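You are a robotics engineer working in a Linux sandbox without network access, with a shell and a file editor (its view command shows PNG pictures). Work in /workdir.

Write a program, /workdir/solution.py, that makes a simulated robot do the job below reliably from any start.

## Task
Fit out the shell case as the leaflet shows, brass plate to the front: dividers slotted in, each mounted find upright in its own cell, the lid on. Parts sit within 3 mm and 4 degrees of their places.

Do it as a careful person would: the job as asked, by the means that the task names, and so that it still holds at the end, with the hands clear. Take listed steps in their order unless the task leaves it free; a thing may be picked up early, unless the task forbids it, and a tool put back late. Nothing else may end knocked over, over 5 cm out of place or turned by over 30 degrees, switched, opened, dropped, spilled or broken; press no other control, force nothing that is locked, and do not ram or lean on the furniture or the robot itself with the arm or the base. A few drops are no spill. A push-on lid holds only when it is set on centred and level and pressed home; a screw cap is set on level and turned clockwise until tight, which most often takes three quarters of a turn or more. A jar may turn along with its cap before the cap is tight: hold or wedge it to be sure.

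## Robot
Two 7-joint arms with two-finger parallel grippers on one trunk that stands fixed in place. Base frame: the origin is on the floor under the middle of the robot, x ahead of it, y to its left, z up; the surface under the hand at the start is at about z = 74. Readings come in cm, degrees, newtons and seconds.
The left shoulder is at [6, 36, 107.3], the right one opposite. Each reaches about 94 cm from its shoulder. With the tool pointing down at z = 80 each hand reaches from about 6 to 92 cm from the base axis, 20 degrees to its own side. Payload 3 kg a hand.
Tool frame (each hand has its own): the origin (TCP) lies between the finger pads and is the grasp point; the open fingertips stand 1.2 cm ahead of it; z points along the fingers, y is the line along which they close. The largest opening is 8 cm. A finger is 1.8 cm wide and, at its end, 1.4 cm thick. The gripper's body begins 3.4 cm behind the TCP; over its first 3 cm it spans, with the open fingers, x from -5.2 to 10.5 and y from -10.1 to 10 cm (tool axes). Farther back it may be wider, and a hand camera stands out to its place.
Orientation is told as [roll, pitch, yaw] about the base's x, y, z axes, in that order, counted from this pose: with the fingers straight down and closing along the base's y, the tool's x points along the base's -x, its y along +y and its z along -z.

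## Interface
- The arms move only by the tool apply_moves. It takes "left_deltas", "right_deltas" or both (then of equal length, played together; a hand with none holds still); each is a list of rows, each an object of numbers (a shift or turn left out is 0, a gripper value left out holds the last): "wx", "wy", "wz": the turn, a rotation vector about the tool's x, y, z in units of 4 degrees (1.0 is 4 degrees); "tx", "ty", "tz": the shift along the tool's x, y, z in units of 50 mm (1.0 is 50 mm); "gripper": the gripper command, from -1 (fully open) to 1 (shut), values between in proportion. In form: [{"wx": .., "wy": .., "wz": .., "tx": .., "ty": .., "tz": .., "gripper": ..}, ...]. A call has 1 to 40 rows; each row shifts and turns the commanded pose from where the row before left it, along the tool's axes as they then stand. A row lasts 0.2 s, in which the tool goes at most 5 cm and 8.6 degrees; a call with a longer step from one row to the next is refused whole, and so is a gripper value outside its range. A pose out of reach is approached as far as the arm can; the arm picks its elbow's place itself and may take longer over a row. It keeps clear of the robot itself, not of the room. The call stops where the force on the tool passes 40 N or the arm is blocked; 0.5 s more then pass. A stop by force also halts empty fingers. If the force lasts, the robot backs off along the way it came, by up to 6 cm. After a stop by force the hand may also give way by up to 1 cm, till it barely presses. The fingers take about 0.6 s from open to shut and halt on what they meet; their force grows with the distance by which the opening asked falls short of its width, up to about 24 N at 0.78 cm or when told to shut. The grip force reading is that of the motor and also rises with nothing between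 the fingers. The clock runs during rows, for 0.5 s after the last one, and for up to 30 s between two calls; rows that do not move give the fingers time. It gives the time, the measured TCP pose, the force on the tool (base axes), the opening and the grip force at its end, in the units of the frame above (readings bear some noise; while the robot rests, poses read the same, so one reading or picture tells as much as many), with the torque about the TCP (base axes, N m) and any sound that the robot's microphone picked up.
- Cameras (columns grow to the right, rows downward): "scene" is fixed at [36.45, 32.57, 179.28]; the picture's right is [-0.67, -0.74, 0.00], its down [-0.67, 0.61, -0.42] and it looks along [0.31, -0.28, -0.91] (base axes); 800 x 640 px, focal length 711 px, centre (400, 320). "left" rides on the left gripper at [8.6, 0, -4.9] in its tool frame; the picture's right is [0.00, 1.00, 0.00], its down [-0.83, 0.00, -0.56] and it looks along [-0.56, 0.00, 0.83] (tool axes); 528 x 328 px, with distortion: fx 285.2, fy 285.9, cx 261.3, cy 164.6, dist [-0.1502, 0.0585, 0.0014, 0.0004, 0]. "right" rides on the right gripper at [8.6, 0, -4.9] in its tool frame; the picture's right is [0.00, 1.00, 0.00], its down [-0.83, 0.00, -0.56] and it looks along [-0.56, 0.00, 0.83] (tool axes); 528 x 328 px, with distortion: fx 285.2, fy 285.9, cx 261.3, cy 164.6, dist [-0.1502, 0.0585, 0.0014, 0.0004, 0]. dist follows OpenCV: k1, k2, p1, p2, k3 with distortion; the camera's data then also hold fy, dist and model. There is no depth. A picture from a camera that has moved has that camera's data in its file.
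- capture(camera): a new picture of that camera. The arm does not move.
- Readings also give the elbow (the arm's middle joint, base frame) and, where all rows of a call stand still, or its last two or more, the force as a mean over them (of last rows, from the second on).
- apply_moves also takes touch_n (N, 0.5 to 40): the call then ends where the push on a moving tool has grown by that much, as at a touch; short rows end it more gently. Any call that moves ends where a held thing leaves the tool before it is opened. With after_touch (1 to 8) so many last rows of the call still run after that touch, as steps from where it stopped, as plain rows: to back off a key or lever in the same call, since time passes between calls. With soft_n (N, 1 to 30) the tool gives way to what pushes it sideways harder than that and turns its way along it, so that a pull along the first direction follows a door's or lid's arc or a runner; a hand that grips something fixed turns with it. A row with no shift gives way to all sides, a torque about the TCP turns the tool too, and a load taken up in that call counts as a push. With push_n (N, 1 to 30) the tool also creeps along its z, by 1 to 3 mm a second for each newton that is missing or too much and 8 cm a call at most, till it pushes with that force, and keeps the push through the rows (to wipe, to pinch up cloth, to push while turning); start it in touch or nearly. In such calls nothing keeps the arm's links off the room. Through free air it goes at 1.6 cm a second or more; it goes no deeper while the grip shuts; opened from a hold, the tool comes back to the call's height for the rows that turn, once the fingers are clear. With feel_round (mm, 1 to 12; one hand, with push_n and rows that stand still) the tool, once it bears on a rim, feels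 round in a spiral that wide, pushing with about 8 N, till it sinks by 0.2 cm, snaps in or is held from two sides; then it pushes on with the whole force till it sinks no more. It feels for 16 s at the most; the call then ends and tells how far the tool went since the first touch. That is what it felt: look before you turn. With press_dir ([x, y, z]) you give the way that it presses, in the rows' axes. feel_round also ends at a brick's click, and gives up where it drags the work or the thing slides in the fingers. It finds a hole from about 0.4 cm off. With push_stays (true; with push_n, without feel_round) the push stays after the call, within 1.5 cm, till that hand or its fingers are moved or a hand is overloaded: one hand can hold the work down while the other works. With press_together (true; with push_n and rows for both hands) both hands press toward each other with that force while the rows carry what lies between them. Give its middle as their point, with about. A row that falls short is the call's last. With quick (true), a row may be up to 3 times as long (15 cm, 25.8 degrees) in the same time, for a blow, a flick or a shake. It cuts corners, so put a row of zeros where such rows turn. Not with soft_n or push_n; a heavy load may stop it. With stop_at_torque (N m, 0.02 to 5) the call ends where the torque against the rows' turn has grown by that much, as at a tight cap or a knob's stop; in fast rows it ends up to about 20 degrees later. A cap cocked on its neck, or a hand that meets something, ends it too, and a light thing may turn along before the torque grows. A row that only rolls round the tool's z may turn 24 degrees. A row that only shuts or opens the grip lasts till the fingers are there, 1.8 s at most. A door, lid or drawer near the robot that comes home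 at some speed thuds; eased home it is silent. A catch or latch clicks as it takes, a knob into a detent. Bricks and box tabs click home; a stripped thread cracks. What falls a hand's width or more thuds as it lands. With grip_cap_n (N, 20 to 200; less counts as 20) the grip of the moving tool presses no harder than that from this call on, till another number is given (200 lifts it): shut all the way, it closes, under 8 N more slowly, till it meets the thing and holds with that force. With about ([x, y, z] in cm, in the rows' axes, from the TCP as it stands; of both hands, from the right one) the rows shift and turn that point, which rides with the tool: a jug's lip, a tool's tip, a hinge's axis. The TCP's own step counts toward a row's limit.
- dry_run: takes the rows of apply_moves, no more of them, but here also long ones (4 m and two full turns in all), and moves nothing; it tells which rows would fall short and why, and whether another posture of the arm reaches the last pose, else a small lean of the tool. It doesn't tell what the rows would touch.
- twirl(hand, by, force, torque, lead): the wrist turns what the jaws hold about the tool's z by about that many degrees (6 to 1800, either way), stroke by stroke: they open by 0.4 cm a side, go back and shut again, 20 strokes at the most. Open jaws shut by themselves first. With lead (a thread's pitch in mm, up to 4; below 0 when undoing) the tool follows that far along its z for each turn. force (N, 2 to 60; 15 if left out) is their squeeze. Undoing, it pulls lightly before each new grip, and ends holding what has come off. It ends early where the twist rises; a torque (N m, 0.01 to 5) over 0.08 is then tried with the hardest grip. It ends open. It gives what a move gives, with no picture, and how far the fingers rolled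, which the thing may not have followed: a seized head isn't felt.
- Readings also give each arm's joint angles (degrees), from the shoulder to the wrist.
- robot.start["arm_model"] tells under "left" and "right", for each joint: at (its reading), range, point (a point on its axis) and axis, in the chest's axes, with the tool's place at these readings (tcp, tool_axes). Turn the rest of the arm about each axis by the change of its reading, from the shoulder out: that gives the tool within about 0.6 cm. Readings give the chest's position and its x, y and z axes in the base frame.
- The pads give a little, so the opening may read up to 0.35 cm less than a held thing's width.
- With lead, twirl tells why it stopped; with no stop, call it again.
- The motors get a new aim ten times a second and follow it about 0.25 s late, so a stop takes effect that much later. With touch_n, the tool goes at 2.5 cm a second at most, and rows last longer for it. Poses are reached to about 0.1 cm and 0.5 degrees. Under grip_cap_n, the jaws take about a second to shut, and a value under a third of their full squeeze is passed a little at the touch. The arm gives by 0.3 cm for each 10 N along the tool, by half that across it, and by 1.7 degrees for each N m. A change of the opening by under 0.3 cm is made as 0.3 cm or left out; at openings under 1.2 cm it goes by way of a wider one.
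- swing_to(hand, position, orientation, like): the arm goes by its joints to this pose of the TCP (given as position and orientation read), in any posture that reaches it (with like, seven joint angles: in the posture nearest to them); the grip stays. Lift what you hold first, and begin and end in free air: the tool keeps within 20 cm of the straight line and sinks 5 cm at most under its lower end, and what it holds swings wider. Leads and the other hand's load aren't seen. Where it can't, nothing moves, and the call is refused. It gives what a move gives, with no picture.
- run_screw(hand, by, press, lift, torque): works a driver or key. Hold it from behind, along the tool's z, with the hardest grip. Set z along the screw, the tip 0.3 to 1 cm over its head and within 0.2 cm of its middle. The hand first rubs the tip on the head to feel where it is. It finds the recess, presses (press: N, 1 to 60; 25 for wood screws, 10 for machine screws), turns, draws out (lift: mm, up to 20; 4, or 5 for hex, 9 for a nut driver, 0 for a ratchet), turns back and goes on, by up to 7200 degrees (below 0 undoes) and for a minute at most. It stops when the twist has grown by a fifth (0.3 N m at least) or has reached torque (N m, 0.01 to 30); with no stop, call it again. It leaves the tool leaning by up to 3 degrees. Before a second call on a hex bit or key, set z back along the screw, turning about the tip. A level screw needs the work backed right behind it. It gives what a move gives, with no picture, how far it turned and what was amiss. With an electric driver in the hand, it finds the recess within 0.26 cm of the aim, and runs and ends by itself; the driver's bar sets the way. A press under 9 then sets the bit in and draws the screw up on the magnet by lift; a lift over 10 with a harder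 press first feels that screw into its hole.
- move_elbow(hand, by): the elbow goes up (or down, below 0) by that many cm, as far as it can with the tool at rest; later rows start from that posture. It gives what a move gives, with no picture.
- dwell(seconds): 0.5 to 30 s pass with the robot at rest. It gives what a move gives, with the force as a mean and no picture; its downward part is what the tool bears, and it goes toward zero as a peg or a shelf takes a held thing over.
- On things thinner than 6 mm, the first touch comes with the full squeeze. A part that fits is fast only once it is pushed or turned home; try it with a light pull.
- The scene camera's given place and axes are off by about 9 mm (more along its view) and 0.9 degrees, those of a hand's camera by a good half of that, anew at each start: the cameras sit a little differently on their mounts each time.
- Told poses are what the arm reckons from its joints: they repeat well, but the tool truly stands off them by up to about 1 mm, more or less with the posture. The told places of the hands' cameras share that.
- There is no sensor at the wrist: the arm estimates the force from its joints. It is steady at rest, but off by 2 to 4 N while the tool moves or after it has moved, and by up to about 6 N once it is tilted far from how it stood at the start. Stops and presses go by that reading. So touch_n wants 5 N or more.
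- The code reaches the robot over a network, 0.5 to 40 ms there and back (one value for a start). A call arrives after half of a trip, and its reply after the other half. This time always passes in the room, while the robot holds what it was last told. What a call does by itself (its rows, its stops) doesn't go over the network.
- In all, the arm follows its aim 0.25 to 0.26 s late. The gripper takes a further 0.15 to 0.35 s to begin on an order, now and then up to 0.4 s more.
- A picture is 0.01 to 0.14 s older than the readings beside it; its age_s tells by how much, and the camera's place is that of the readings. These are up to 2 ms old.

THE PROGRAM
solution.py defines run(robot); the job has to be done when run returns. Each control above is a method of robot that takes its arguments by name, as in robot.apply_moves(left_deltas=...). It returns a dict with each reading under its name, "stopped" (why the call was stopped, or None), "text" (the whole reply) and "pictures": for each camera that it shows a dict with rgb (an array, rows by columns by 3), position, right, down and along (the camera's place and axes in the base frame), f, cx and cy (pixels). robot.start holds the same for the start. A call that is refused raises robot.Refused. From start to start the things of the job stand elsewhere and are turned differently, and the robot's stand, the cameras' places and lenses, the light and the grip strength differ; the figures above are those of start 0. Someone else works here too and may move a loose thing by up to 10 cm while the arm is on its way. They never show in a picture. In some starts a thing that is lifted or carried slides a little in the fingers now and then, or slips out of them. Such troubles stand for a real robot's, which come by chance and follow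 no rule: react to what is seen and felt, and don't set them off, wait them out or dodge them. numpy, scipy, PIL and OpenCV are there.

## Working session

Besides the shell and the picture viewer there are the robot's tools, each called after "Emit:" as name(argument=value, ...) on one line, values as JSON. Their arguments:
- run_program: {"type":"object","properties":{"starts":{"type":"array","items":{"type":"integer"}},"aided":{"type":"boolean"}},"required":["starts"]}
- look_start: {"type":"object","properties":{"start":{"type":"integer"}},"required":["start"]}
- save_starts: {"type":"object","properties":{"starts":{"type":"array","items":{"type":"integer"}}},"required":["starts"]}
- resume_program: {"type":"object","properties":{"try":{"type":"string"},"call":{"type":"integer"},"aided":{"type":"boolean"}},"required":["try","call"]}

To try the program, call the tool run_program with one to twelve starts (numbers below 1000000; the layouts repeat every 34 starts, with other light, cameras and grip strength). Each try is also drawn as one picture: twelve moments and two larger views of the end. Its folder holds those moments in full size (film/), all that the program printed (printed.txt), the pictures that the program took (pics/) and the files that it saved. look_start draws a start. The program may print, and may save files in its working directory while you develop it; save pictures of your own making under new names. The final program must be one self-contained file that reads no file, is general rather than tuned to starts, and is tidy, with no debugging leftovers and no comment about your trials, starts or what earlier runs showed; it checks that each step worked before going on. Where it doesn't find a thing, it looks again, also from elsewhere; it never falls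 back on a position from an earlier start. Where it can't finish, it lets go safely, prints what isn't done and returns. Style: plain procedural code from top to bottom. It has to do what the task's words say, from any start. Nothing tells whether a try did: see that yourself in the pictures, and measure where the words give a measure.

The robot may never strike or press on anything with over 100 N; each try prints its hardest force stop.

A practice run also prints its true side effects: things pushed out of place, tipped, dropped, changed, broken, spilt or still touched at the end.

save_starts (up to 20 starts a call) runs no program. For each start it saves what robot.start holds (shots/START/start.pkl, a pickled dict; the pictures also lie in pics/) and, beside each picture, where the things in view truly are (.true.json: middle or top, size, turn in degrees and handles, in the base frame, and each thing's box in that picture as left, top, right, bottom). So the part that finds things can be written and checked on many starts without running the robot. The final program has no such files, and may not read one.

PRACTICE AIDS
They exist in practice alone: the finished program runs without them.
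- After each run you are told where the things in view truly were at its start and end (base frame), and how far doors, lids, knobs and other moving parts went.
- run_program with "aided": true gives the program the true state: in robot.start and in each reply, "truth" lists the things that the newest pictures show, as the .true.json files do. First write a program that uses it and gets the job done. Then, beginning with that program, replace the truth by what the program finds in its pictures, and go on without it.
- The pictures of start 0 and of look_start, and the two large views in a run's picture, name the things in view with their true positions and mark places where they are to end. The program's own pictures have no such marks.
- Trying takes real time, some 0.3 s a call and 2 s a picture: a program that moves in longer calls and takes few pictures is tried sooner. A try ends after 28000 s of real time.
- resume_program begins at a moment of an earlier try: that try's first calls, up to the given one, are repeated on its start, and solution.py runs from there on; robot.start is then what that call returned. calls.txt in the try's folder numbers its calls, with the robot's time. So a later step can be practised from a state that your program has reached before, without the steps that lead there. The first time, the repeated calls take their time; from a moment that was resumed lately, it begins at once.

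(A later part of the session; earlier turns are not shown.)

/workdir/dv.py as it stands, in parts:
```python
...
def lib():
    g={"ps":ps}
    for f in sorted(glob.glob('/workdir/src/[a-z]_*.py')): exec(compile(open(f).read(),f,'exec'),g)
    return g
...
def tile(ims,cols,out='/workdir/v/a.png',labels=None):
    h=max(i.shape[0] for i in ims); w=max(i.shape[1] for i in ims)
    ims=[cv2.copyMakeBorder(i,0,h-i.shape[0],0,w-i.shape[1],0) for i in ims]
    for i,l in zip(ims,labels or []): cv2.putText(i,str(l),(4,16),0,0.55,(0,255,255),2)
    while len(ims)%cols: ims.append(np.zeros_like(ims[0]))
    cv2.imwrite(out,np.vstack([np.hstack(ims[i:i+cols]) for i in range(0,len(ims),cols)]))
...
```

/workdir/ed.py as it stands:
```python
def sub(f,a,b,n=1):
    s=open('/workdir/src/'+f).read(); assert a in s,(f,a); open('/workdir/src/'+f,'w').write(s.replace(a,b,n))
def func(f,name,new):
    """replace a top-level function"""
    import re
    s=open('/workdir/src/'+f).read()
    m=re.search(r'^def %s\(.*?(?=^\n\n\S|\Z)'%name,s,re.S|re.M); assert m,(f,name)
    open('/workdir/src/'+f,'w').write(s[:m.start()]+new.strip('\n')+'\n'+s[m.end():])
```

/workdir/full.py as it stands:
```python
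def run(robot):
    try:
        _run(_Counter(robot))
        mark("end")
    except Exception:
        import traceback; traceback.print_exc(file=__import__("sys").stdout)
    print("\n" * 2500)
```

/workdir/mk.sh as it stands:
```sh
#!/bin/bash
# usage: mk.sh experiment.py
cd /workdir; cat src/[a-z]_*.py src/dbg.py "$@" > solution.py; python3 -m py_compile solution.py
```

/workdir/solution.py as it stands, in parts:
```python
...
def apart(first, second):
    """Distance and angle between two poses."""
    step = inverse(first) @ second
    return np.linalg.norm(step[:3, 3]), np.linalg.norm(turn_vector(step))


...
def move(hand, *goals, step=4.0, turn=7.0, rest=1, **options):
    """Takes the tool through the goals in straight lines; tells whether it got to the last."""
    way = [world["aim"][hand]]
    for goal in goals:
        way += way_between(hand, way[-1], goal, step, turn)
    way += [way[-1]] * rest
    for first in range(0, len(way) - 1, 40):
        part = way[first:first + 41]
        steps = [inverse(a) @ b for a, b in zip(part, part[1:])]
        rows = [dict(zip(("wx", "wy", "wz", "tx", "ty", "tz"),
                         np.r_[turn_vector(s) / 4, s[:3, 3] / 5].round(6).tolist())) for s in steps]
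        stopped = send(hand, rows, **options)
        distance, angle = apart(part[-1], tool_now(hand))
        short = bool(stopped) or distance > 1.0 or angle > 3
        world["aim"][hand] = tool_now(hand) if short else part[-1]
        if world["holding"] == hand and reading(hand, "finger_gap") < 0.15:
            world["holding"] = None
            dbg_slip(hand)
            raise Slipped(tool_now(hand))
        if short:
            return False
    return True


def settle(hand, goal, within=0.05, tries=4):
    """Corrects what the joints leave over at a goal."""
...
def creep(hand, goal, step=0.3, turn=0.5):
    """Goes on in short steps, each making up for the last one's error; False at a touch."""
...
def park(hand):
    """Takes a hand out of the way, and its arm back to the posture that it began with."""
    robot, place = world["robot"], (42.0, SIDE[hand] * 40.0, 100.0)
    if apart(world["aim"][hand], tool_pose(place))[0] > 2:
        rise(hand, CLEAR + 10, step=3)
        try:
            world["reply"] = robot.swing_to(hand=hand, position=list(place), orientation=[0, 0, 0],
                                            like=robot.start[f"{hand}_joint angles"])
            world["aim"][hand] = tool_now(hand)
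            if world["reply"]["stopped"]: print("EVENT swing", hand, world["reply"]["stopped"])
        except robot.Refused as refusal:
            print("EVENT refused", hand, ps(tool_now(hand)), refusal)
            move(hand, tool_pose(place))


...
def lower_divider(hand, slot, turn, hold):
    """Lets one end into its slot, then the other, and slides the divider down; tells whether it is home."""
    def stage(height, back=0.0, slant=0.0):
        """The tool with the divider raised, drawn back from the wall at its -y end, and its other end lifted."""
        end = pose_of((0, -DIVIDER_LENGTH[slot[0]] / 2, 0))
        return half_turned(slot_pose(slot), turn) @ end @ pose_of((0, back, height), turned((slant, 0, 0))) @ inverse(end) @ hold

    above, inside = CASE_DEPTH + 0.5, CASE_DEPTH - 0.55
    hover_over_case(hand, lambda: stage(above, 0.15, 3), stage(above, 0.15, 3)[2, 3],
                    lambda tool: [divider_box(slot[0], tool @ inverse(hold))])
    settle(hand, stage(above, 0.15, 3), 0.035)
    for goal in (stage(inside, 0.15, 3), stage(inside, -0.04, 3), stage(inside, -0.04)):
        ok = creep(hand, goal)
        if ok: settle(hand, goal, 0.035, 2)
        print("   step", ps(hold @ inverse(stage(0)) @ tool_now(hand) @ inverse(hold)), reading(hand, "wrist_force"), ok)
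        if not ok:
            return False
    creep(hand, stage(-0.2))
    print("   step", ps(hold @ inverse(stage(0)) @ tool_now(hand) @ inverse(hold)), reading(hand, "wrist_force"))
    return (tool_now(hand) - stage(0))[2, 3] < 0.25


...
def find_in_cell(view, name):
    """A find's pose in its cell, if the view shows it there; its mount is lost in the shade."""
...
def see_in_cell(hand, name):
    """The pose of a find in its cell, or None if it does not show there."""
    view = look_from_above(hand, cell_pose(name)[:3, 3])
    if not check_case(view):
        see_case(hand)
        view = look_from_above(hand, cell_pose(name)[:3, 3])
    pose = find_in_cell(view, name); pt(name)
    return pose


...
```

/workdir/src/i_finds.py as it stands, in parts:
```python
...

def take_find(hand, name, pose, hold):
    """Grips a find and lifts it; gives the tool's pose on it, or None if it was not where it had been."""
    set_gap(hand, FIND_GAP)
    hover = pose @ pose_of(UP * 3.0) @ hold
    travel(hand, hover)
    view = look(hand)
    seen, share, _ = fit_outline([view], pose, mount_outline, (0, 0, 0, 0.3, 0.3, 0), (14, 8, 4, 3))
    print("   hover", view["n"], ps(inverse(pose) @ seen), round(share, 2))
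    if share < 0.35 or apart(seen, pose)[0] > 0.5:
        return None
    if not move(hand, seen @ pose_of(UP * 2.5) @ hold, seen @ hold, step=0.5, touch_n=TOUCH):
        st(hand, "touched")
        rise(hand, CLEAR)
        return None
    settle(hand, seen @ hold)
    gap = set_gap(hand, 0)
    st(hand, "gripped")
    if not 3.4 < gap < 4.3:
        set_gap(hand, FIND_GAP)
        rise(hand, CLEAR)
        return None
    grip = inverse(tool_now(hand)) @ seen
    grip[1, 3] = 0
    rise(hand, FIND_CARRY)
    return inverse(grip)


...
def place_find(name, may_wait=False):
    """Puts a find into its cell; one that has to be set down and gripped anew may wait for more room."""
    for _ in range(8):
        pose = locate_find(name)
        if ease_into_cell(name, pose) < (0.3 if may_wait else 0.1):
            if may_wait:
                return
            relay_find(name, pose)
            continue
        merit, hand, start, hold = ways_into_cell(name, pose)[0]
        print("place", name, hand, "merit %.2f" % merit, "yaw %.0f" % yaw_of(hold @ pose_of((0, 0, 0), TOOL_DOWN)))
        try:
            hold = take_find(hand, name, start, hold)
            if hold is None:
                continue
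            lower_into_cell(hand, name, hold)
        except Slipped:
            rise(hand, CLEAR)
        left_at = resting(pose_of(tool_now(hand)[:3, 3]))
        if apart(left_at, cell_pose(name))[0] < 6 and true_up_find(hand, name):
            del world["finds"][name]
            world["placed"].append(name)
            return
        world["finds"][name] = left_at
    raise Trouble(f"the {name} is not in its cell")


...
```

```bash
cd /workdir && cat > clean.py <<'EOF'
"""Builds the clean solution.py from src/ without the development statements."""
import ast, glob, re, sys
s = "".join(open(f).read() for f in sorted(glob.glob('/workdir/src/[a-z]_*.py')))
def rep(a, b):
    global s
    assert s.count(a) == 1, (a, s.count(a))
    s = s.replace(a, b)
rep('''        ok = creep(hand, goal)
        if ok: settle(hand, goal, 0.035, 2)
''', '''        if not creep(hand, goal):
            return False
        settle(hand, goal, 0.035, 2)
''')
rep('''        if not ok:
            return False
''', '')
s = s.replace("ok = creep(", "creep(").replace("except robot.Refused as refusal:", "except robot.Refused:")
s = re.sub(r'\n *view\.setdefault\("dbg".*', '', s)
def debug(n):
    if isinstance(n, ast.If): return not n.orelse and all(debug(b) for b in n.body)
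    if not (isinstance(n, ast.Expr) and isinstance(n.value, ast.Call) and isinstance(n.value.func, ast.Name)): return False
    f = n.value.func.id
    if f == "print": return not isinstance(n.value.args[0], ast.JoinedStr)
    return f in ("st", "pt", "mark", "dbg_slip", "look")
lines = s.split("\n"); cuts = []
def walk(n):
    for c in ast.iter_child_nodes(n):
        if isinstance(c, ast.stmt) and debug(c): cuts.append(c)
        else: walk(c)
walk(ast.parse(s))
for c in sorted(cuts, key=lambda c: (-c.lineno, -c.col_offset)):
    assert c.lineno == c.end_lineno, lines[c.lineno - 1]
    l = lines[c.lineno - 1]
    l = l[:c.col_offset].rstrip().rstrip(";") + l[c.end_col_offset:]
    lines[c.lineno - 1] = l if l.strip(" ;") else None
s = "\n".join(l for l in lines if l is not None)
s = re.sub(r'\n{4,}', '\n\n\n', s)
s = re.sub(r'\n+# -----', '\n\n\n# -----', s).rstrip() + "\n"
rep('''    pose = find_in_cell(view, name)
    return pose
''', '''    return find_in_cell(view, name)
''')
tree = ast.parse(s)
used = {n.id for n in ast.walk(tree) if isinstance(n, ast.Name) and isinstance(n.ctx, ast.Load)}
top = [n.name for n in tree.body if isinstance(n, (ast.FunctionDef, ast.ClassDef))]
top += [t.id for n in tree.body if isinstance(n, ast.Assign) for t in ast.walk(n.targets[0]) if isinstance(t, ast.Name)]
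top += [(a.asname or a.name) for n in tree.body if isinstance(n, (ast.Import, ast.ImportFrom)) for a in n.names]
print("unused:", [t for t in top if t not in used and t != "run"], "twice:", {t for t in top if top.count(t) > 1})
for f in ast.walk(tree):
    if isinstance(f, ast.FunctionDef):
        st = {n.id for n in ast.walk(f) if isinstance(n, ast.Name) and isinstance(n.ctx, ast.Store)} | {a.arg for a in f.args.args}
        ld = {n.id for n in ast.walk(f) if isinstance(n, ast.Name) and isinstance(n.ctx, ast.Load)}
        if st - ld - {"_"}: print("unused local", f.name, st - ld - {"_"})
import builtins
stored = {n.id for n in ast.walk(tree) if isinstance(n, ast.Name) and isinstance(n.ctx, ast.Store)} | {n.arg for n in ast.walk(tree) if isinstance(n, ast.arg)}
stored |= {n.name for n in ast.walk(tree) if isinstance(n, (ast.FunctionDef, ast.ExceptHandler))}
print("undefined:", used - stored - set(top) - set(dir(builtins)))
print([l.strip()[:60] for l in s.split("\n") if "print(" in l or re.search(r'\S; \S', l.split('"""')[0].split("#")[0]) or '"n"' in l])
print(len(s.split("\n")), "lines; long:", sum(len(l) > 130 for l in s.split("\n")))
open(sys.argv[1] if len(sys.argv) > 1 else '/workdir/solution.py', 'w').write(s)
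EOF
python3 clean.py; grep -n "^def look(" -A8 solution.py
```

```text
unused: [] twice: set()
unused local grid_outline {'eye'}
unused local divider_on_wall {'share', 'doubt'}
unused local take_stock_divider {'merit'}
unused local take_find {'name'}
unused local place_find {'merit'}
undefined: set()
["origin is the middle of its underside; the case's x axis poi", 'print(f"The {name} may sit a little off its place.")', 'print(f"Stopped: {trouble}. Not fitted: {\', \'.join(undone())']
2094 lines; long: 9
363:def look(camera):
364-    picture = world["robot"].capture(camera=camera)["pictures"][camera]
365-    if camera == "scene":
366-        return view_of(picture, camera)
367-    return view_of(picture, camera, tool_now(camera), reading(camera, "finger_gap"))
368-
369-
370-def project(view, points, camera_pose=None):
371-    """Pixels of points; those behind or far beside the camera land outside the picture."""
```

```bash
cd /workdir && python3 - <<'EOF'
s=open('clean.py').read()
s=s.replace("tree = ast.parse(s)\n","""rep('''    pose, share, doubt = max(fits, key=lambda fit: fit[1] + 0.2 * (fit[2][4] < 0.1) - apart(fit[0], rough)[0] / 5, default=(rough, 0, np.ones(6)))
    return pose
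''', '''    return max(fits, key=lambda fit: fit[1] + 0.2 * (fit[2][4] < 0.1) - apart(fit[0], rough)[0] / 5, default=[rough])[0]
''')
rep("merit, hand, pose, hold, turn = ways[", "_, hand, pose, hold, turn = ways[")
rep("merit, hand, start, hold = ways_into_cell", "_, hand, start, hold = ways_into_cell")
tree = ast.parse(s)
""")
open('clean.py','w').write(s)
from ed import *
sub('i_finds.py','def take_find(hand, name, pose, hold)','def take_find(hand, pose, hold)')
sub('i_finds.py','take_find(hand, name, pose, hold)','take_find(hand, pose, hold)')
sub('i_finds.py','take_find(hand, name, start, hold)','take_find(hand, start, hold)')
EOF
python3 clean.py && awk 'length>130{print NR": "$0}' solution.py | cut -c1-170; cp solution.py sol_v1.py
```

```text
unused: [] twice: set()
unused local grid_outline {'eye'}
undefined: set()
["origin is the middle of its underside; the case's x axis poi", 'print(f"The {name} may sit a little off its place.")', 'print(f"Stopped: {trouble}. Not fitted: {\', \'.join(undone())']
2093 lines; long: 8
911:         face = pose @ pose_of((np.sign(eye[0]) * DIVIDER_THICK / 2, side * aside, height), turned((90, 0, 0)) @ turned((0, 90, 0)))
1015:     supports = [(world["case"], CASE_HALF, CASE_HEIGHT - LID_LIP / 2)] + [(board, BOARD_HALF, BOARD_THICK) for board in world["boards"].values()]
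1141:     boxes += [(world["case"], (*CASE_HALF, CASE_FLOOR)), (world["lid"], (*CASE_HALF, LID_TOP)), (world["lid"], (0.9, 0.9, KNOB_TOP))]
1318:     fits = [fit_outline([view], rough @ pose_of((0, slid, 0)), end_outline(kind, MORE_TEAL), (0, 0, 0.5, 0.15, 0.5, 0), (width, 10, 3, 2))
1381:         views = [look_from_afar(hand, target, 30, bearing(hand, target) / 3 + yaw, lean) for yaw, lean in ((-40, -4), (0, 28), (40, -4))]
1415:         grip = pose_of((0, DIVIDER_LENGTH[kind] / 2 - from_end, DIVIDER_HEIGHT / 2) + down * (DIVIDER_THICK / 2 + 0.15 - FINGERTIP),
1616:             ways.append((min(room_round(pick, FIND_GAP, name), 0.8) - swing / 1000 - 0.2 * (twist > 0), hand, start, find_hold(yaw)))
1643:         goals = [goal for goal in goals if spare_reach(hand, goal @ hold) > 0.7 and room_round(goal @ hold, FIND_GAP, name) > 0.35]
```

Emit:
run_program(starts=[100,101,102,103,104,105,106,107,108,109])

```text
start 100: the program ran to its end; ended at 856 s after 565 calls; force stops 0; side effects: none; picture: runs/051_start100/film.png
truly, at the start (base frame, cm): long divider middle [86.1, 38.6, 76.1], turned -88.0 degrees; short divider middle [87.0, -18.5, 76.1], turned -91.0 degrees; long divider middle [90.9, 38.8, 76.1], turned -88.0 degrees; short divider middle [91.8, -18.5, 76.1], turned -91.0 degrees; mounted pink scallop middle [72.6, -26.1, 75.8], turned -91.0 degrees; mounted green sea glass middle [61.5, -12.2, 75.6], turned -99.0 degrees; mounted white sand dollar middle [81.4, -17.6, 75.7], turned 104.0 degrees; mounted brown cockle middle [59.5, -28.8, 75.7], turned -66.0 degrees; mounted orange starfish middle [79.7, -6.6, 75.8], turned 110.0 degrees; mounted purple scallop middle [66.7, -29.9, 75.8], turned -18.0 degrees; mounted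 blue sea glass middle [81.6, -26.7, 75.6], turned -16.0 degrees; mounted beige whelk middle [72.8, -10.5, 76.1], turned -45.0 degrees; mounted yellow cockle middle [72.7, -18.3, 75.9], turned -114.0 degrees; glazed case lid middle [71.1, 38.1, 76.5], turned -88.0 degrees; mounted shell board middle [77.2, -18.4, 74.8], turned -91.0 degrees
truly, at the end (base frame, cm): long divider middle [78.1, 9.7, 76.5], turned -91.0 degrees; short divider middle [75.1, 13.2, 76.5], turned 179.0 degrees; long divider middle [71.9, 9.8, 76.5], turned -91.0 degrees; short divider middle [91.7, -18.2, 76.1], turned -91.0 degrees; mounted pink scallop middle [72.6, -26.1, 75.8], turned -91.0 degrees; mounted green sea glass middle [61.8, -12.0, 75.6], turned -98.0 degrees; mounted white sand dollar middle [81.4, -17.6, 75.7], turned 104.0 degrees; mounted brown cockle middle [66.7, -7.6, 75.9], turned -65.0 degrees; mounted orange starfish middle [79.7, -6.6, 75.8], turned 110.0 degrees; mounted purple scallop middle [66.6, -29.8, 75.8], turned -18.0 degrees; mounted blue sea glass middle [81.6, -26.7, 75.6], turned -16.0 degrees; mounted beige whelk middle [72.8, -10.5, 76.1], turned -45.0 degrees; mounted yellow cockle middle [72.7, -18.3, 75.9], turned -114.0 degrees; glazed case lid middle [71.3, 38.1, 76.5], turned -89.0 degrees; case lid board middle [76.4, 38.2, 74.8], turned -89.0 degrees
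Stopped: a short divider does not go into its slots. Not fitted: a short divider, the pink scallop, the green sea glass, the white sand dollar, the brown cockle, the orange starfish, the purple scallop, the blue sea glass, the beige whelk, the yellow cockle, the lid.

start 101: the program ran to its end; ended at 1130 s after 746 calls; force stops 0; side effects: none; picture: runs/051_start101/film.png
truly, at the start (base frame, cm): long divider middle [81.3, 33.9, 76.1], turned -85.0 degrees; short divider middle [82.6, -23.5, 76.1], turned -90.0 degrees; long divider middle [86.1, 34.3, 76.1], turned -85.0 degrees; short divider middle [87.4, -23.5, 76.1], turned -90.0 degrees; mounted pink scallop middle [68.3, -31.3, 75.8], turned -90.0 degrees; mounted green sea glass middle [58.8, -14.3, 75.6], turned 112.0 degrees; mounted white sand dollar middle [75.8, -23.5, 75.7], turned -90.0 degrees; mounted brown cockle middle [60.1, -37.1, 75.7], turned -109.0 degrees; mounted orange starfish middle [76.7, -17.7, 75.8], turned -151.0 degrees; mounted purple scallop middle [56.0, -25.9, 75.8], turned -85.0 degrees; mounted blue sea glass middle [77.7, -29.6, 75.6], turned 11.0 degrees; mounted beige whelk middle [68.3, -15.7, 76.1], turned -44.0 degrees; mounted yellow cockle middle [68.3, -23.5, 75.9], turned -113.0 degrees; glazed case lid middle [66.4, 32.6, 76.5], turned -85.0 degrees; shell case middle [73.8, 4.5, 76.3], turned -90.0 degrees; case lid board middle [71.6, 33.0, 74.8], turned -85.0 degrees
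truly, at the end (base frame, cm): long divider middle [73.2, 4.6, 76.5], turned -90.0 degrees; short divider middle [70.2, 8.1, 76.5], turned -180.0 degrees; long divider middle [67.0, 4.5, 76.5], turned -90.0 degrees; short divider middle [70.1, 1.1, 76.5], turned 0.0 degrees; mounted pink scallop middle [76.3, 11.7, 76.2], turned -89.0 degrees; mounted green sea glass middle [76.3, 4.7, 76.0], turned -91.0 degrees; mounted white sand dollar middle [76.3, -2.5, 76.1], turned -19.0 degrees; mounted brown cockle middle [70.0, 11.5, 76.3], turned -89.0 degrees; mounted orange starfish middle [70.2, 4.6, 76.2], turned -163.0 degrees; mounted purple scallop middle [70.1, -2.3, 76.2], turned -90.0 degrees; mounted blue sea glass middle [64.0, 11.6, 76.0], turned -92.0 degrees; mounted beige whelk middle [64.1, 4.7, 76.5], turned -90.0 degrees; mounted yellow cockle middle [64.0, -2.4, 76.3], turned -91.0 degrees; glazed case lid middle [70.1, 4.5, 79.7], turned -90.0 degrees; case lid board middle [70.4, 32.9, 74.8], turned -85.0 degrees; mounted shell board middle [73.1, -23.5, 74.8], turned -90.0 degrees

start 102: the program ran to its end; ended at 1127 s after 747 calls; force stops 0; side effects: none; picture: runs/051_start102/film.png
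truly, at the start (base frame, cm): long divider middle [81.1, 39.0, 76.1], turned -84.0 degrees; short divider middle [82.6, -18.5, 76.1], turned -90.0 degrees; long divider middle [85.9, 39.5, 76.1], turned -84.0 degrees; short divider middle [87.4, -18.5, 76.1], turned -90.0 degrees; mounted pink scallop middle [68.3, -26.3, 75.8], turned -90.0 degrees; mounted green sea glass middle [55.1, -14.5, 75.4], turned -27.0 degrees; mounted white sand dollar middle [77.3, -16.6, 75.7], turned 2.0 degrees; mounted brown cockle middle [56.9, -30.8, 75.9], turned 47.0 degrees; mounted orange starfish middle [76.7, -10.0, 75.8], turned -107.0 degrees; mounted purple scallop middle [60.4, -21.1, 75.8], turned -44.0 degrees; mounted blue sea glass middle [75.2, -24.9, 75.6], turned -112.0 degrees; mounted beige whelk middle [68.3, -10.7, 76.1], turned -44.0 degrees; mounted yellow cockle middle [68.3, -18.5, 75.9], turned -113.0 degrees; glazed case lid middle [66.2, 37.4, 76.5], turned -84.0 degrees; mounted shell board middle [72.8, -18.5, 74.8], turned -90.0 degrees; shell case middle [73.8, 9.5, 76.3], turned -90.0 degrees
truly, at the end (base frame, cm): long divider middle [72.8, 9.5, 76.5], turned -90.0 degrees; short divider middle [69.7, 13.0, 76.5], turned -180.0 degrees; long divider middle [66.6, 9.4, 76.5], turned -89.0 degrees; short divider middle [69.8, 6.0, 76.5], turned -180.0 degrees; mounted pink scallop middle [75.9, 16.6, 76.2], turned -88.0 degrees; mounted green sea glass middle [75.9, 9.4, 76.0], turned -89.0 degrees; mounted white sand dollar middle [75.9, 2.5, 76.1], turned -18.0 degrees; mounted brown cockle middle [69.8, 16.5, 76.3], turned -91.0 degrees; mounted orange starfish middle [69.7, 9.5, 76.2], turned -90.0 degrees; mounted purple scallop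 middle [69.7, 2.5, 76.2], turned -90.0 degrees; mounted blue sea glass middle [63.5, 16.3, 76.0], turned -89.0 degrees; mounted beige whelk middle [63.6, 9.5, 76.5], turned -89.0 degrees; mounted yellow cockle middle [63.5, 2.6, 76.3], turned -90.0 degrees; glazed case lid middle [69.7, 9.5, 79.7], turned -89.0 degrees; case lid board middle [70.4, 37.9, 74.8], turned -84.0 degrees

start 103: the program ran to its end; ended at 559 s after 346 calls; force stops 0; side effects: none; picture: runs/051_start103/film.png
truly, at the start (base frame, cm): long divider middle [85.4, 34.3, 76.1], turned -86.0 degrees; short divider middle [86.7, -25.4, 76.1], turned -93.0 degrees; long divider middle [90.2, 34.6, 76.1], turned -86.0 degrees; short divider middle [91.5, -25.7, 76.1], turned -93.0 degrees; mounted pink scallop middle [72.0, -32.4, 75.8], turned -93.0 degrees; mounted green sea glass middle [60.5, -15.1, 75.6], turned -147.0 degrees; mounted white sand dollar middle [79.9, -25.1, 75.7], turned -93.0 degrees; mounted brown cockle middle [65.0, -35.3, 75.9], turned -61.0 degrees; mounted orange starfish middle [79.3, -19.5, 75.8], turned -95.0 degrees; mounted purple scallop middle [68.1, -19.6, 75.8], turned -37.0 degrees; mounted blue sea glass middle [79.5, -32.9, 75.6], turned -70.0 degrees; mounted beige whelk middle [72.5, -13.4, 76.1], turned 100.0 degrees; mounted yellow cockle middle [74.2, -26.7, 75.9], turned 80.0 degrees; glazed case lid middle [70.5, 33.3, 76.5], turned -86.0 degrees; shell case middle [78.8, 4.5, 76.3], turned -90.0 degrees; mounted shell board middle [76.9, -24.9, 74.8], turned -93.0 degrees
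truly, at the end (base frame, cm): long divider middle [85.4, 34.5, 76.1], turned -86.0 degrees; short divider middle [86.8, -25.3, 76.1], turned -93.0 degrees; long divider middle [90.3, 34.8, 76.1], turned -86.0 degrees; short divider middle [91.6, -25.5, 76.1], turned -93.0 degrees; mounted pink scallop middle [72.2, -32.4, 75.8], turned -93.0 degrees; mounted green sea glass middle [63.0, -15.0, 75.6], turned -147.0 degrees; mounted white sand dollar middle [80.0, -25.0, 75.7], turned -93.0 degrees; mounted brown cockle middle [65.1, -35.3, 75.9], turned -61.0 degrees; mounted orange starfish middle [79.4, -19.5, 75.8], turned -95.0 degrees; mounted purple scallop middle [68.2, -19.6, 75.8], turned -37.0 degrees; mounted blue sea glass middle [79.6, -32.8, 75.6], turned -70.0 degrees; mounted beige whelk middle [72.6, -13.3, 76.1], turned 101.0 degrees; mounted yellow cockle middle [74.3, -26.6, 75.9], turned 81.0 degrees; glazed case lid middle [70.5, 33.4, 76.5], turned -86.0 degrees; case lid board middle [75.7, 33.7, 74.8], turned -86.0 degrees
Stopped: a long divider does not go into its slots. Not fitted: a long divider, a long divider, a short divider, a short divider, the pink scallop, the green sea glass, the white sand dollar, the brown cockle, the orange starfish, the purple scallop, the blue sea glass, the beige whelk, the yellow cockle, the lid.

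start 104: the program ran to its end; ended at 1508 s after 955 calls; force stops 0; side effects: none; picture: runs/051_start104/film.png
truly, at the start (base frame, cm): long divider middle [81.0, 44.9, 76.1], turned -85.0 degrees; short divider middle [82.6, -13.5, 76.1], turned -90.0 degrees; long divider middle [85.8, 45.3, 76.1], turned -85.0 degrees; short divider middle [87.4, -13.5, 76.1], turned -90.0 degrees; mounted pink scallop middle [68.2, -22.2, 75.8], turned 44.0 degrees; mounted green sea glass middle [58.2, -4.3, 75.6], turned 62.0 degrees; mounted white sand dollar middle [76.2, -10.3, 75.7], turned -2.0 degrees; mounted brown cockle middle [58.7, -24.1, 75.9], turned -7.0 degrees; mounted orange starfish middle [76.4, -2.6, 75.8], turned 5.0 degrees; mounted purple scallop middle [62.4, -15.2, 75.8], turned 87.0 degrees; mounted blue sea glass middle [75.8, -21.3, 75.6], turned -67.0 degrees; mounted beige whelk middle [68.3, -5.7, 76.1], turned -44.0 degrees; mounted yellow cockle middle [68.3, -13.5, 75.9], turned -113.0 degrees; glazed case lid middle [66.1, 43.5, 76.5], turned -85.0 degrees; mounted shell board middle [72.8, -13.5, 74.8], turned -90.0 degrees; shell case middle [73.8, 14.5, 76.3], turned -90.0 degrees
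truly, at the end (base frame, cm): long divider middle [73.0, 15.0, 76.5], turned -90.0 degrees; short divider middle [69.9, 18.4, 76.5], turned -180.0 degrees; long divider middle [66.8, 14.9, 76.5], turned -90.0 degrees; short divider middle [69.9, 11.4, 76.5], turned 0.0 degrees; mounted pink scallop middle [76.0, 22.0, 76.2], turned -88.0 degrees; mounted green sea glass middle [76.1, 15.0, 76.0], turned -91.0 degrees; mounted white sand dollar middle [76.1, 7.9, 76.1], turned -19.0 degrees; mounted brown cockle middle [69.9, 21.9, 76.3], turned -90.0 degrees; mounted orange starfish middle [69.9, 14.9, 76.2], turned -19.0 degrees; mounted purple scallop middle [69.9, 8.0, 76.2], turned -90.0 degrees; mounted blue sea glass middle [63.7, 21.9, 76.0], turned -90.0 degrees; mounted beige whelk middle [63.9, 15.2, 76.5], turned -90.0 degrees; mounted yellow cockle middle [63.8, 8.2, 76.3], turned -90.0 degrees; glazed case lid middle [64.2, 43.4, 76.5], turned -85.0 degrees; case lid board middle [69.4, 43.8, 74.8], turned -85.0 degrees; shell case middle [69.9, 15.0, 76.3], turned -90.0 degrees
Stopped: the purple scallop is not in its cell. Not fitted: the purple scallop, the lid.

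start 105: the program ran to its end; ended at 1296 s after 862 calls; force stops 0; side effects: none; picture: runs/051_start105/film.png
truly, at the start (base frame, cm): long divider middle [81.7, 22.8, 76.1], turned -87.0 degrees; short divider middle [82.6, -33.5, 76.1], turned -90.0 degrees; long divider middle [86.5, 23.1, 76.1], turned -87.0 degrees; short divider middle [87.4, -33.5, 76.1], turned -90.0 degrees; mounted pink scallop middle [68.3, -41.3, 75.8], turned -90.0 degrees; mounted green sea glass middle [59.7, -20.0, 75.5], turned 81.0 degrees; mounted white sand dollar middle [75.8, -33.5, 75.7], turned -90.0 degrees; mounted brown cockle middle [62.0, -43.1, 75.9], turned -28.0 degrees; mounted orange starfish middle [75.8, -25.7, 75.8], turned -113.0 degrees; mounted purple scallop middle [56.1, -26.7, 75.8], turned -42.0 degrees; mounted blue sea glass middle [76.0, -40.5, 75.6], turned -154.0 degrees; mounted beige whelk middle [68.3, -25.7, 76.1], turned -44.0 degrees; mounted yellow cockle middle [68.1, -35.4, 75.9], turned -121.0 degrees; glazed case lid middle [66.7, 22.0, 76.5], turned -87.0 degrees; mounted shell board middle [72.8, -33.5, 74.8], turned -90.0 degrees
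truly, at the end (base frame, cm): long divider middle [72.7, -5.3, 76.5], turned -90.0 degrees; short divider middle [69.6, -1.7, 76.5], turned 180.0 degrees; long divider middle [66.5, -5.2, 76.5], turned -90.0 degrees; short divider middle [69.6, -8.7, 76.5], turned 179.0 degrees; mounted pink scallop middle [75.7, 1.9, 76.2], turned -89.0 degrees; mounted green sea glass middle [75.7, -5.2, 76.0], turned -91.0 degrees; mounted white sand dollar middle [75.7, -12.3, 76.1], turned -91.0 degrees; mounted brown cockle middle [69.5, 1.7, 76.3], turned -91.0 degrees; mounted orange starfish middle [69.5, -5.2, 76.2], turned -90.0 degrees; mounted purple scallop middle [69.5, -12.2, 76.2], turned -89.0 degrees; mounted blue sea glass middle [63.3, 1.8, 76.0], turned -90.0 degrees; mounted beige whelk middle [63.4, -5.2, 76.5], turned -89.0 degrees; mounted yellow cockle middle [63.3, -12.1, 76.3], turned -90.0 degrees; glazed case lid middle [69.6, -5.2, 79.7], turned -90.0 degrees; mounted shell board middle [72.6, -33.5, 74.8], turned -91.0 degrees; case lid board middle [71.8, 22.3, 74.8], turned -87.0 degrees

start 106: the program ran to its end; ended at 1957 s after 1277 calls; force stops 0; side effects: none; picture: runs/051_start106/film.png
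truly, at the start (base frame, cm): long divider middle [80.6, 35.2, 76.1], turned -90.0 degrees; short divider middle [82.6, -23.5, 76.1], turned -90.0 degrees; long divider middle [85.4, 35.2, 76.1], turned -90.0 degrees; short divider middle [87.4, -23.5, 76.1], turned -90.0 degrees; mounted pink scallop middle [68.5, -29.6, 75.8], turned -171.0 degrees; mounted green sea glass middle [56.4, -17.4, 75.6], turned 59.0 degrees; mounted white sand dollar middle [75.8, -23.5, 75.7], turned -90.0 degrees; mounted brown cockle middle [58.0, -36.4, 75.9], turned 80.0 degrees; mounted orange starfish middle [77.5, -13.0, 75.8], turned 79.0 degrees; mounted purple scallop middle [57.7, -27.6, 75.8], turned 24.0 degrees; mounted blue sea glass middle [75.8, -31.3, 75.6], turned -67.0 degrees; mounted beige whelk middle [67.7, -10.9, 76.1], turned 25.0 degrees; mounted yellow cockle middle [68.3, -23.5, 75.9], turned -113.0 degrees; glazed case lid middle [65.8, 32.1, 76.5], turned -7.0 degrees; case lid board middle [70.8, 35.1, 74.8], turned -90.0 degrees; shell case middle [73.8, 4.5, 76.3], turned -90.0 degrees
truly, at the end (base frame, cm): long divider middle [73.6, 4.5, 76.5], turned 90.0 degrees; short divider middle [70.5, 8.0, 76.5], turned 0.0 degrees; long divider middle [67.4, 4.5, 76.5], turned -90.0 degrees; short divider middle [70.5, 1.0, 76.5], turned 0.0 degrees; mounted pink scallop middle [76.6, 11.6, 76.2], turned -90.0 degrees; mounted green sea glass middle [76.6, 4.5, 76.0], turned -90.0 degrees; mounted white sand dollar middle [76.6, -2.5, 76.1], turned -91.0 degrees; mounted brown cockle middle [70.5, 11.5, 76.3], turned -90.0 degrees; mounted orange starfish middle [70.6, 4.5, 76.2], turned 52.0 degrees; mounted purple scallop middle [70.5, -2.4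, 76.2], turned -89.0 degrees; mounted blue sea glass middle [64.2, 11.6, 76.0], turned -90.0 degrees; mounted beige whelk middle [63.6, 5.1, 76.5], turned -42.0 degrees; mounted yellow cockle middle [64.3, -2.4, 76.3], turned -91.0 degrees; glazed case lid middle [70.4, 4.5, 79.7], turned 90.0 degrees; case lid board middle [69.9, 35.1, 74.8], turned -90.0 degrees; mounted shell board middle [73.0, -23.5, 74.8], turned -90.0 degrees
The beige whelk may sit a little off its place.
The beige whelk may sit a little off its place.

start 107: the program ran to its end; ended at 1270 s after 836 calls; force stops 0; side effects: none; picture: runs/051_start107/film.png
truly, at the start (base frame, cm): long divider middle [81.7, 31.4, 76.1], turned -91.0 degrees; short divider middle [82.6, -23.5, 76.1], turned -90.0 degrees; long divider middle [86.5, 31.3, 76.1], turned -91.0 degrees; short divider middle [87.4, -23.5, 76.1], turned -90.0 degrees; mounted pink scallop middle [68.3, -31.3, 75.8], turned -90.0 degrees; mounted green sea glass middle [59.7, -31.7, 75.6], turned 144.0 degrees; mounted white sand dollar middle [75.8, -23.5, 75.7], turned -90.0 degrees; mounted brown cockle middle [54.8, -12.1, 75.6], turned -92.0 degrees; mounted orange starfish middle [75.4, -14.5, 75.8], turned 131.0 degrees; mounted purple scallop middle [60.8, -23.5, 75.8], turned -44.0 degrees; mounted blue sea glass middle [74.5, -31.4, 75.6], turned -120.0 degrees; mounted beige whelk middle [68.3, -15.7, 76.1], turned -44.0 degrees; mounted yellow cockle middle [68.3, -23.5, 75.9], turned -113.0 degrees; glazed case lid middle [66.7, 31.5, 76.5], turned -91.0 degrees; shell case middle [73.8, 4.5, 76.3], turned -90.0 degrees; mounted shell board middle [72.8, -23.5, 74.8], turned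 -90.0 degrees
truly, at the end (base frame, cm): long divider middle [72.5, 5.0, 76.5], turned -89.0 degrees; short divider middle [69.3, 8.4, 76.5], turned -179.0 degrees; long divider middle [66.3, 4.8, 76.5], turned -89.0 degrees; short divider middle [69.5, 1.4, 76.5], turned -179.0 degrees; mounted pink scallop middle [75.4, 12.0, 76.2], turned -88.0 degrees; mounted green sea glass middle [75.6, 5.2, 76.0], turned -89.0 degrees; mounted white sand dollar middle [75.7, -1.9, 76.1], turned -89.0 degrees; mounted brown cockle middle [69.2, 11.8, 76.3], turned -88.0 degrees; mounted orange starfish middle [69.5, 4.9, 76.2], turned 126.0 degrees; mounted purple scallop middle [69.6, -2.0, 76.2], turned -89.0 degrees; mounted blue sea glass middle [63.2, 11.7, 76.0], turned -89.0 degrees; mounted beige whelk middle [63.2, 4.8, 76.5], turned -90.0 degrees; mounted yellow cockle middle [63.4, -2.1, 76.3], turned -89.0 degrees; glazed case lid middle [69.4, 4.8, 79.7], turned -89.0 degrees; case lid board middle [71.8, 31.5, 74.8], turned -91.0 degrees; mounted shell board middle [72.6, -23.5, 74.8], turned -90.0 degrees

start 108: the program ran to its end; ended at 1116 s after 792 calls; force stops 0; side effects: none; picture: runs/051_start108/film.png
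truly, at the start (base frame, cm): long divider middle [81.2, 34.8, 76.1], turned -91.0 degrees; short divider middle [82.6, -23.5, 76.1], turned -90.0 degrees; long divider middle [86.0, 34.7, 76.1], turned -91.0 degrees; short divider middle [87.4, -23.5, 76.1], turned -90.0 degrees; mounted pink scallop middle [68.3, -31.3, 75.8], turned -90.0 degrees; mounted green sea glass middle [61.1, -18.4, 75.6], turned -39.0 degrees; mounted white sand dollar middle [77.4, -23.5, 75.7], turned -67.0 degrees; mounted brown cockle middle [56.3, -36.2, 75.9], turned -136.0 degrees; mounted orange starfish middle [75.5, -14.0, 75.8], turned -38.0 degrees; mounted purple scallop middle [57.2, -25.2, 75.8], turned -91.0 degrees; mounted blue sea glass middle [75.8, -31.3, 75.6], turned -67.0 degrees; mounted beige whelk middle [68.3, -15.7, 76.1], turned -44.0 degrees; mounted yellow cockle middle [68.3, -23.5, 75.9], turned -113.0 degrees; glazed case lid middle [66.2, 35.1, 76.5], turned -91.0 degrees; mounted shell board middle [72.8, -23.5, 74.8], turned -90.0 degrees; shell case middle [73.8, 4.5, 76.3], turned -90.0 degrees
truly, at the end (base frame, cm): long divider middle [72.4, 5.4, 76.5], turned -92.0 degrees; short divider middle [69.4, 9.0, 76.5], turned -1.0 degrees; long divider middle [66.2, 5.5, 76.5], turned -91.0 degrees; short divider middle [87.4, -23.1, 76.1], turned -90.0 degrees; mounted pink scallop middle [68.3, -31.2, 75.8], turned -90.0 degrees; mounted green sea glass middle [61.0, -18.4, 75.6], turned -38.0 degrees; mounted white sand dollar middle [77.3, -23.4, 75.7], turned -67.0 degrees; mounted brown cockle middle [58.2, -13.0, 75.9], turned -136.0 degrees; mounted orange starfish middle [75.4, -13.9, 75.8], turned -37.0 degrees; mounted purple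 scallop middle [57.2, -25.2, 75.8], turned -91.0 degrees; mounted blue sea glass middle [75.8, -31.2, 75.6], turned -67.0 degrees; mounted beige whelk middle [68.2, -15.7, 76.1], turned -44.0 degrees; mounted yellow cockle middle [68.3, -23.5, 75.9], turned -113.0 degrees; glazed case lid middle [64.7, 35.1, 76.5], turned -91.0 degrees; case lid board middle [69.8, 35.0, 74.8], turned -91.0 degrees; mounted shell board middle [72.8, -23.4, 74.8], turned -90.0 degrees
Stopped: a short divider does not go into its slots. Not fitted: a short divider, the pink scallop, the green sea glass, the white sand dollar, the brown cockle, the orange starfish, the purple scallop, the blue sea glass, the beige whelk, the yellow cockle, the lid.

start 109: the program ran to its end; ended at 1158 s after 747 calls; force stops 1, the hardest at 40 N; side effects: none; picture: runs/051_start109/film.png
truly, at the start (base frame, cm): long divider middle [81.0, 34.0, 76.1], turned -90.0 degrees; short divider middle [81.0, -23.9, 76.1], turned -94.0 degrees; long divider middle [85.8, 34.0, 76.1], turned -90.0 degrees; short divider middle [85.7, -24.2, 76.1], turned -94.0 degrees; mounted pink scallop middle [66.2, -30.8, 75.8], turned -94.0 degrees; mounted green sea glass middle [59.1, -11.1, 75.6], turned 178.0 degrees; mounted white sand dollar middle [74.2, -23.5, 75.7], turned -94.0 degrees; mounted brown cockle middle [56.3, -33.6, 75.9], turned -173.0 degrees; mounted orange starfish middle [74.6, -15.7, 75.8], turned -117.0 degrees; mounted purple scallop middle [56.6, -22.7, 75.8], turned 98.0 degrees; mounted blue sea glass middle [76.0, -32.1, 75.6], turned -124.0 degrees; mounted beige whelk middle [68.1, -11.6, 76.1], turned -95.0 degrees; mounted yellow cockle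 middle [66.7, -23.0, 75.9], turned -117.0 degrees; glazed case lid middle [66.6, 30.8, 76.5], turned -86.0 degrees; mounted shell board middle [71.2, -23.3, 74.8], turned -94.0 degrees; shell case middle [73.8, 4.5, 76.3], turned -90.0 degrees
truly, at the end (base frame, cm): long divider middle [72.8, 4.7, 76.5], turned -89.0 degrees; short divider middle [69.7, 8.1, 76.5], turned -179.0 degrees; long divider middle [66.6, 4.6, 76.5], turned -89.0 degrees; short divider middle [69.8, 1.1, 76.5], turned -179.0 degrees; mounted pink scallop middle [75.7, 11.8, 76.2], turned -88.0 degrees; mounted green sea glass middle [76.0, 4.8, 76.0], turned -90.0 degrees; mounted white sand dollar middle [75.9, -2.2, 76.1], turned -90.0 degrees; mounted brown cockle middle [69.7, 11.5, 76.3], turned -89.0 degrees; mounted orange starfish middle [69.8, 4.7, 76.2], turned -90.0 degrees; mounted purple scallop middle [69.8, -2.2, 76.2], turned -90.0 degrees; mounted blue sea glass middle [63.4, 11.5, 76.0], turned -90.0 degrees; mounted beige whelk middle [63.7, 4.5, 76.5], turned -88.0 degrees; mounted yellow cockle middle [63.7, -2.4, 76.3], turned -89.0 degrees; glazed case lid middle [69.7, 4.6, 79.7], turned -89.0 degrees; case lid board middle [70.1, 33.9, 74.8], turned -89.0 degrees; mounted shell board middle [69.6, -23.2, 74.8], turned -94.0 degrees
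```

```bash
cd /workdir; ls runs/051_start103 runs/051_start103/pics | head -20; ls runs/051_start103/pics | tail -5; sed -n 100,125p runs/051_start103/calls.txt | cut -c1-170; python3 -c "
import json,glob
f=sorted(glob.glob('runs/051_start103/pics/*.json'))[30]; print(f, open(f).read()[:900])"
```

```text
runs/051_start103:
calls.txt
film
film.png
pics
printed.txt
solution.py

runs/051_start103/pics:
000_left.json
000_left.png
000_right.json
000_right.png
000_scene.json
000_scene.png
003_scene.json
003_scene.png
005_left.json
005_left.png
008_left.json
372_left.png
375_right.json
375_right.png
387_right.json
387_right.png
100 199.9 s apply_moves
101 199.9 s capture
102 202.9 s apply_moves
103 204.2 s apply_moves
104 206.0 s apply_moves
105 207.7 s apply_moves
106 211.2 s apply_moves
107 211.3 s capture
108 213.2 s apply_moves
109 215.2 s apply_moves
110 215.2 s capture
111 216.4 s apply_moves
112 218.7 s apply_moves
113 218.8 s capture
114 219.7 s apply_moves
115 220.6 s apply_moves
116 221.6 s apply_moves
117 222.5 s apply_moves
118 223.5 s apply_moves
119 224.4 s apply_moves
120 225.3 s apply_moves
121 226.3 s apply_moves
122 227.2 s apply_moves
123 228.1 s apply_moves
124 229.1 s apply_moves
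125 230.0 s apply_moves
runs/051_start103/pics/138_left.json {"position": [73.35, 17.18, 86.25], "right": [1.0, 0.0097, -0.003], "down": [0.0095, -0.7975, 0.6033], "along": [0.0034, -0.6032, -0.7976], "f": 285.2, "cx": 261.3, "cy": 164.6, "fy": 285.9, "dist": [-0.1502, 0.0585, 0.0014, 0.0004, 0], "model": "radial", "age_s": 0.037}
```

```bash
cd /workdir && cat > pv.py <<'EOF'
import sys,glob,cv2,numpy as np
from dv import tile
d,sc,cols,a,b=sys.argv[1],float(sys.argv[2]),int(sys.argv[3]),int(sys.argv[4]),int(sys.argv[5])
import os
fs=sorted((f for f in glob.glob('runs/%s/pics/*.png'%d)),key=lambda f:int(os.path.basename(f).split('_')[0]))
fs=[f for f in fs if a<=int(os.path.basename(f).split('_')[0])<=b and 'scene' not in f]
if len(sys.argv)>6: fs=fs[::int(sys.argv[6])]
print(len(fs))
tile([cv2.resize(cv2.imread(f),None,fx=sc,fy=sc,interpolation=cv2.INTER_AREA) for f in fs],cols,labels=[os.path.basename(f)[:-4] for f in fs])
EOF
python3 pv.py 051_start103 0.6 5 98 215
```

```text
14
```

View /workdir/v/a.png

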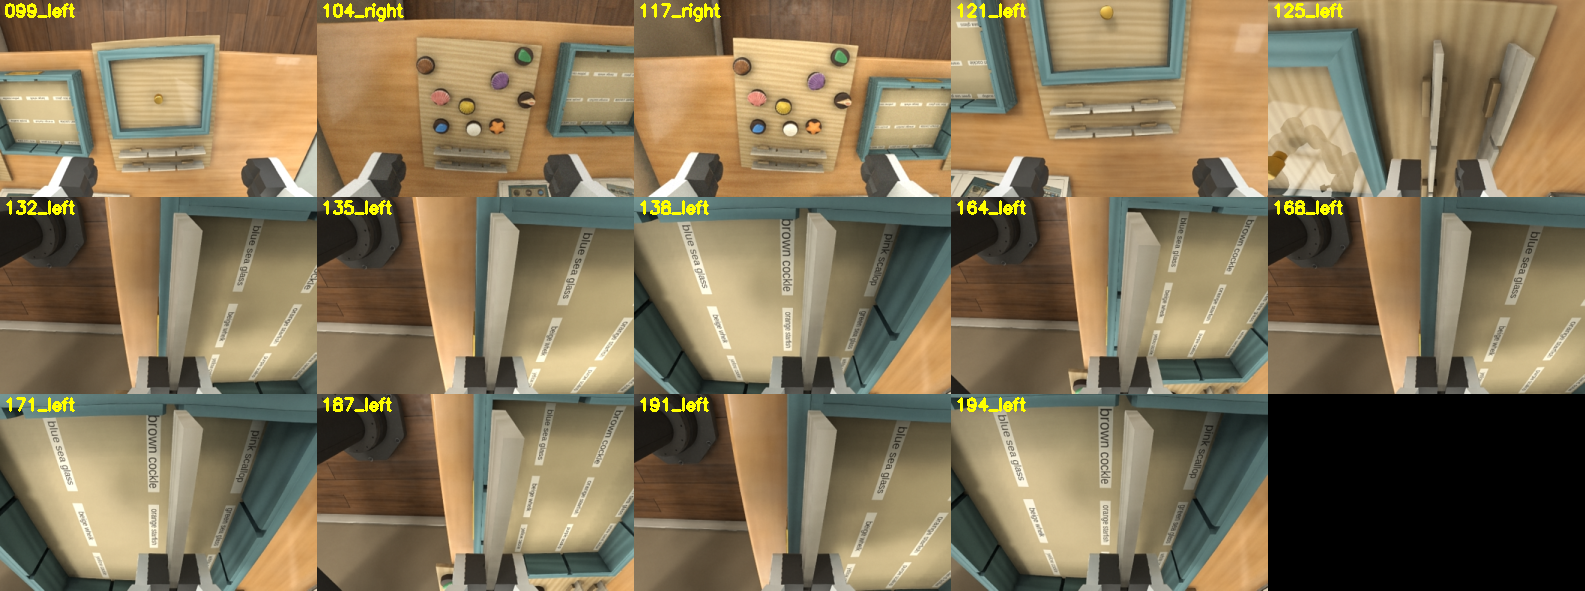

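```bash
cd /workdir && ./mk.sh full.py && echo ok
```

```text
ok
```

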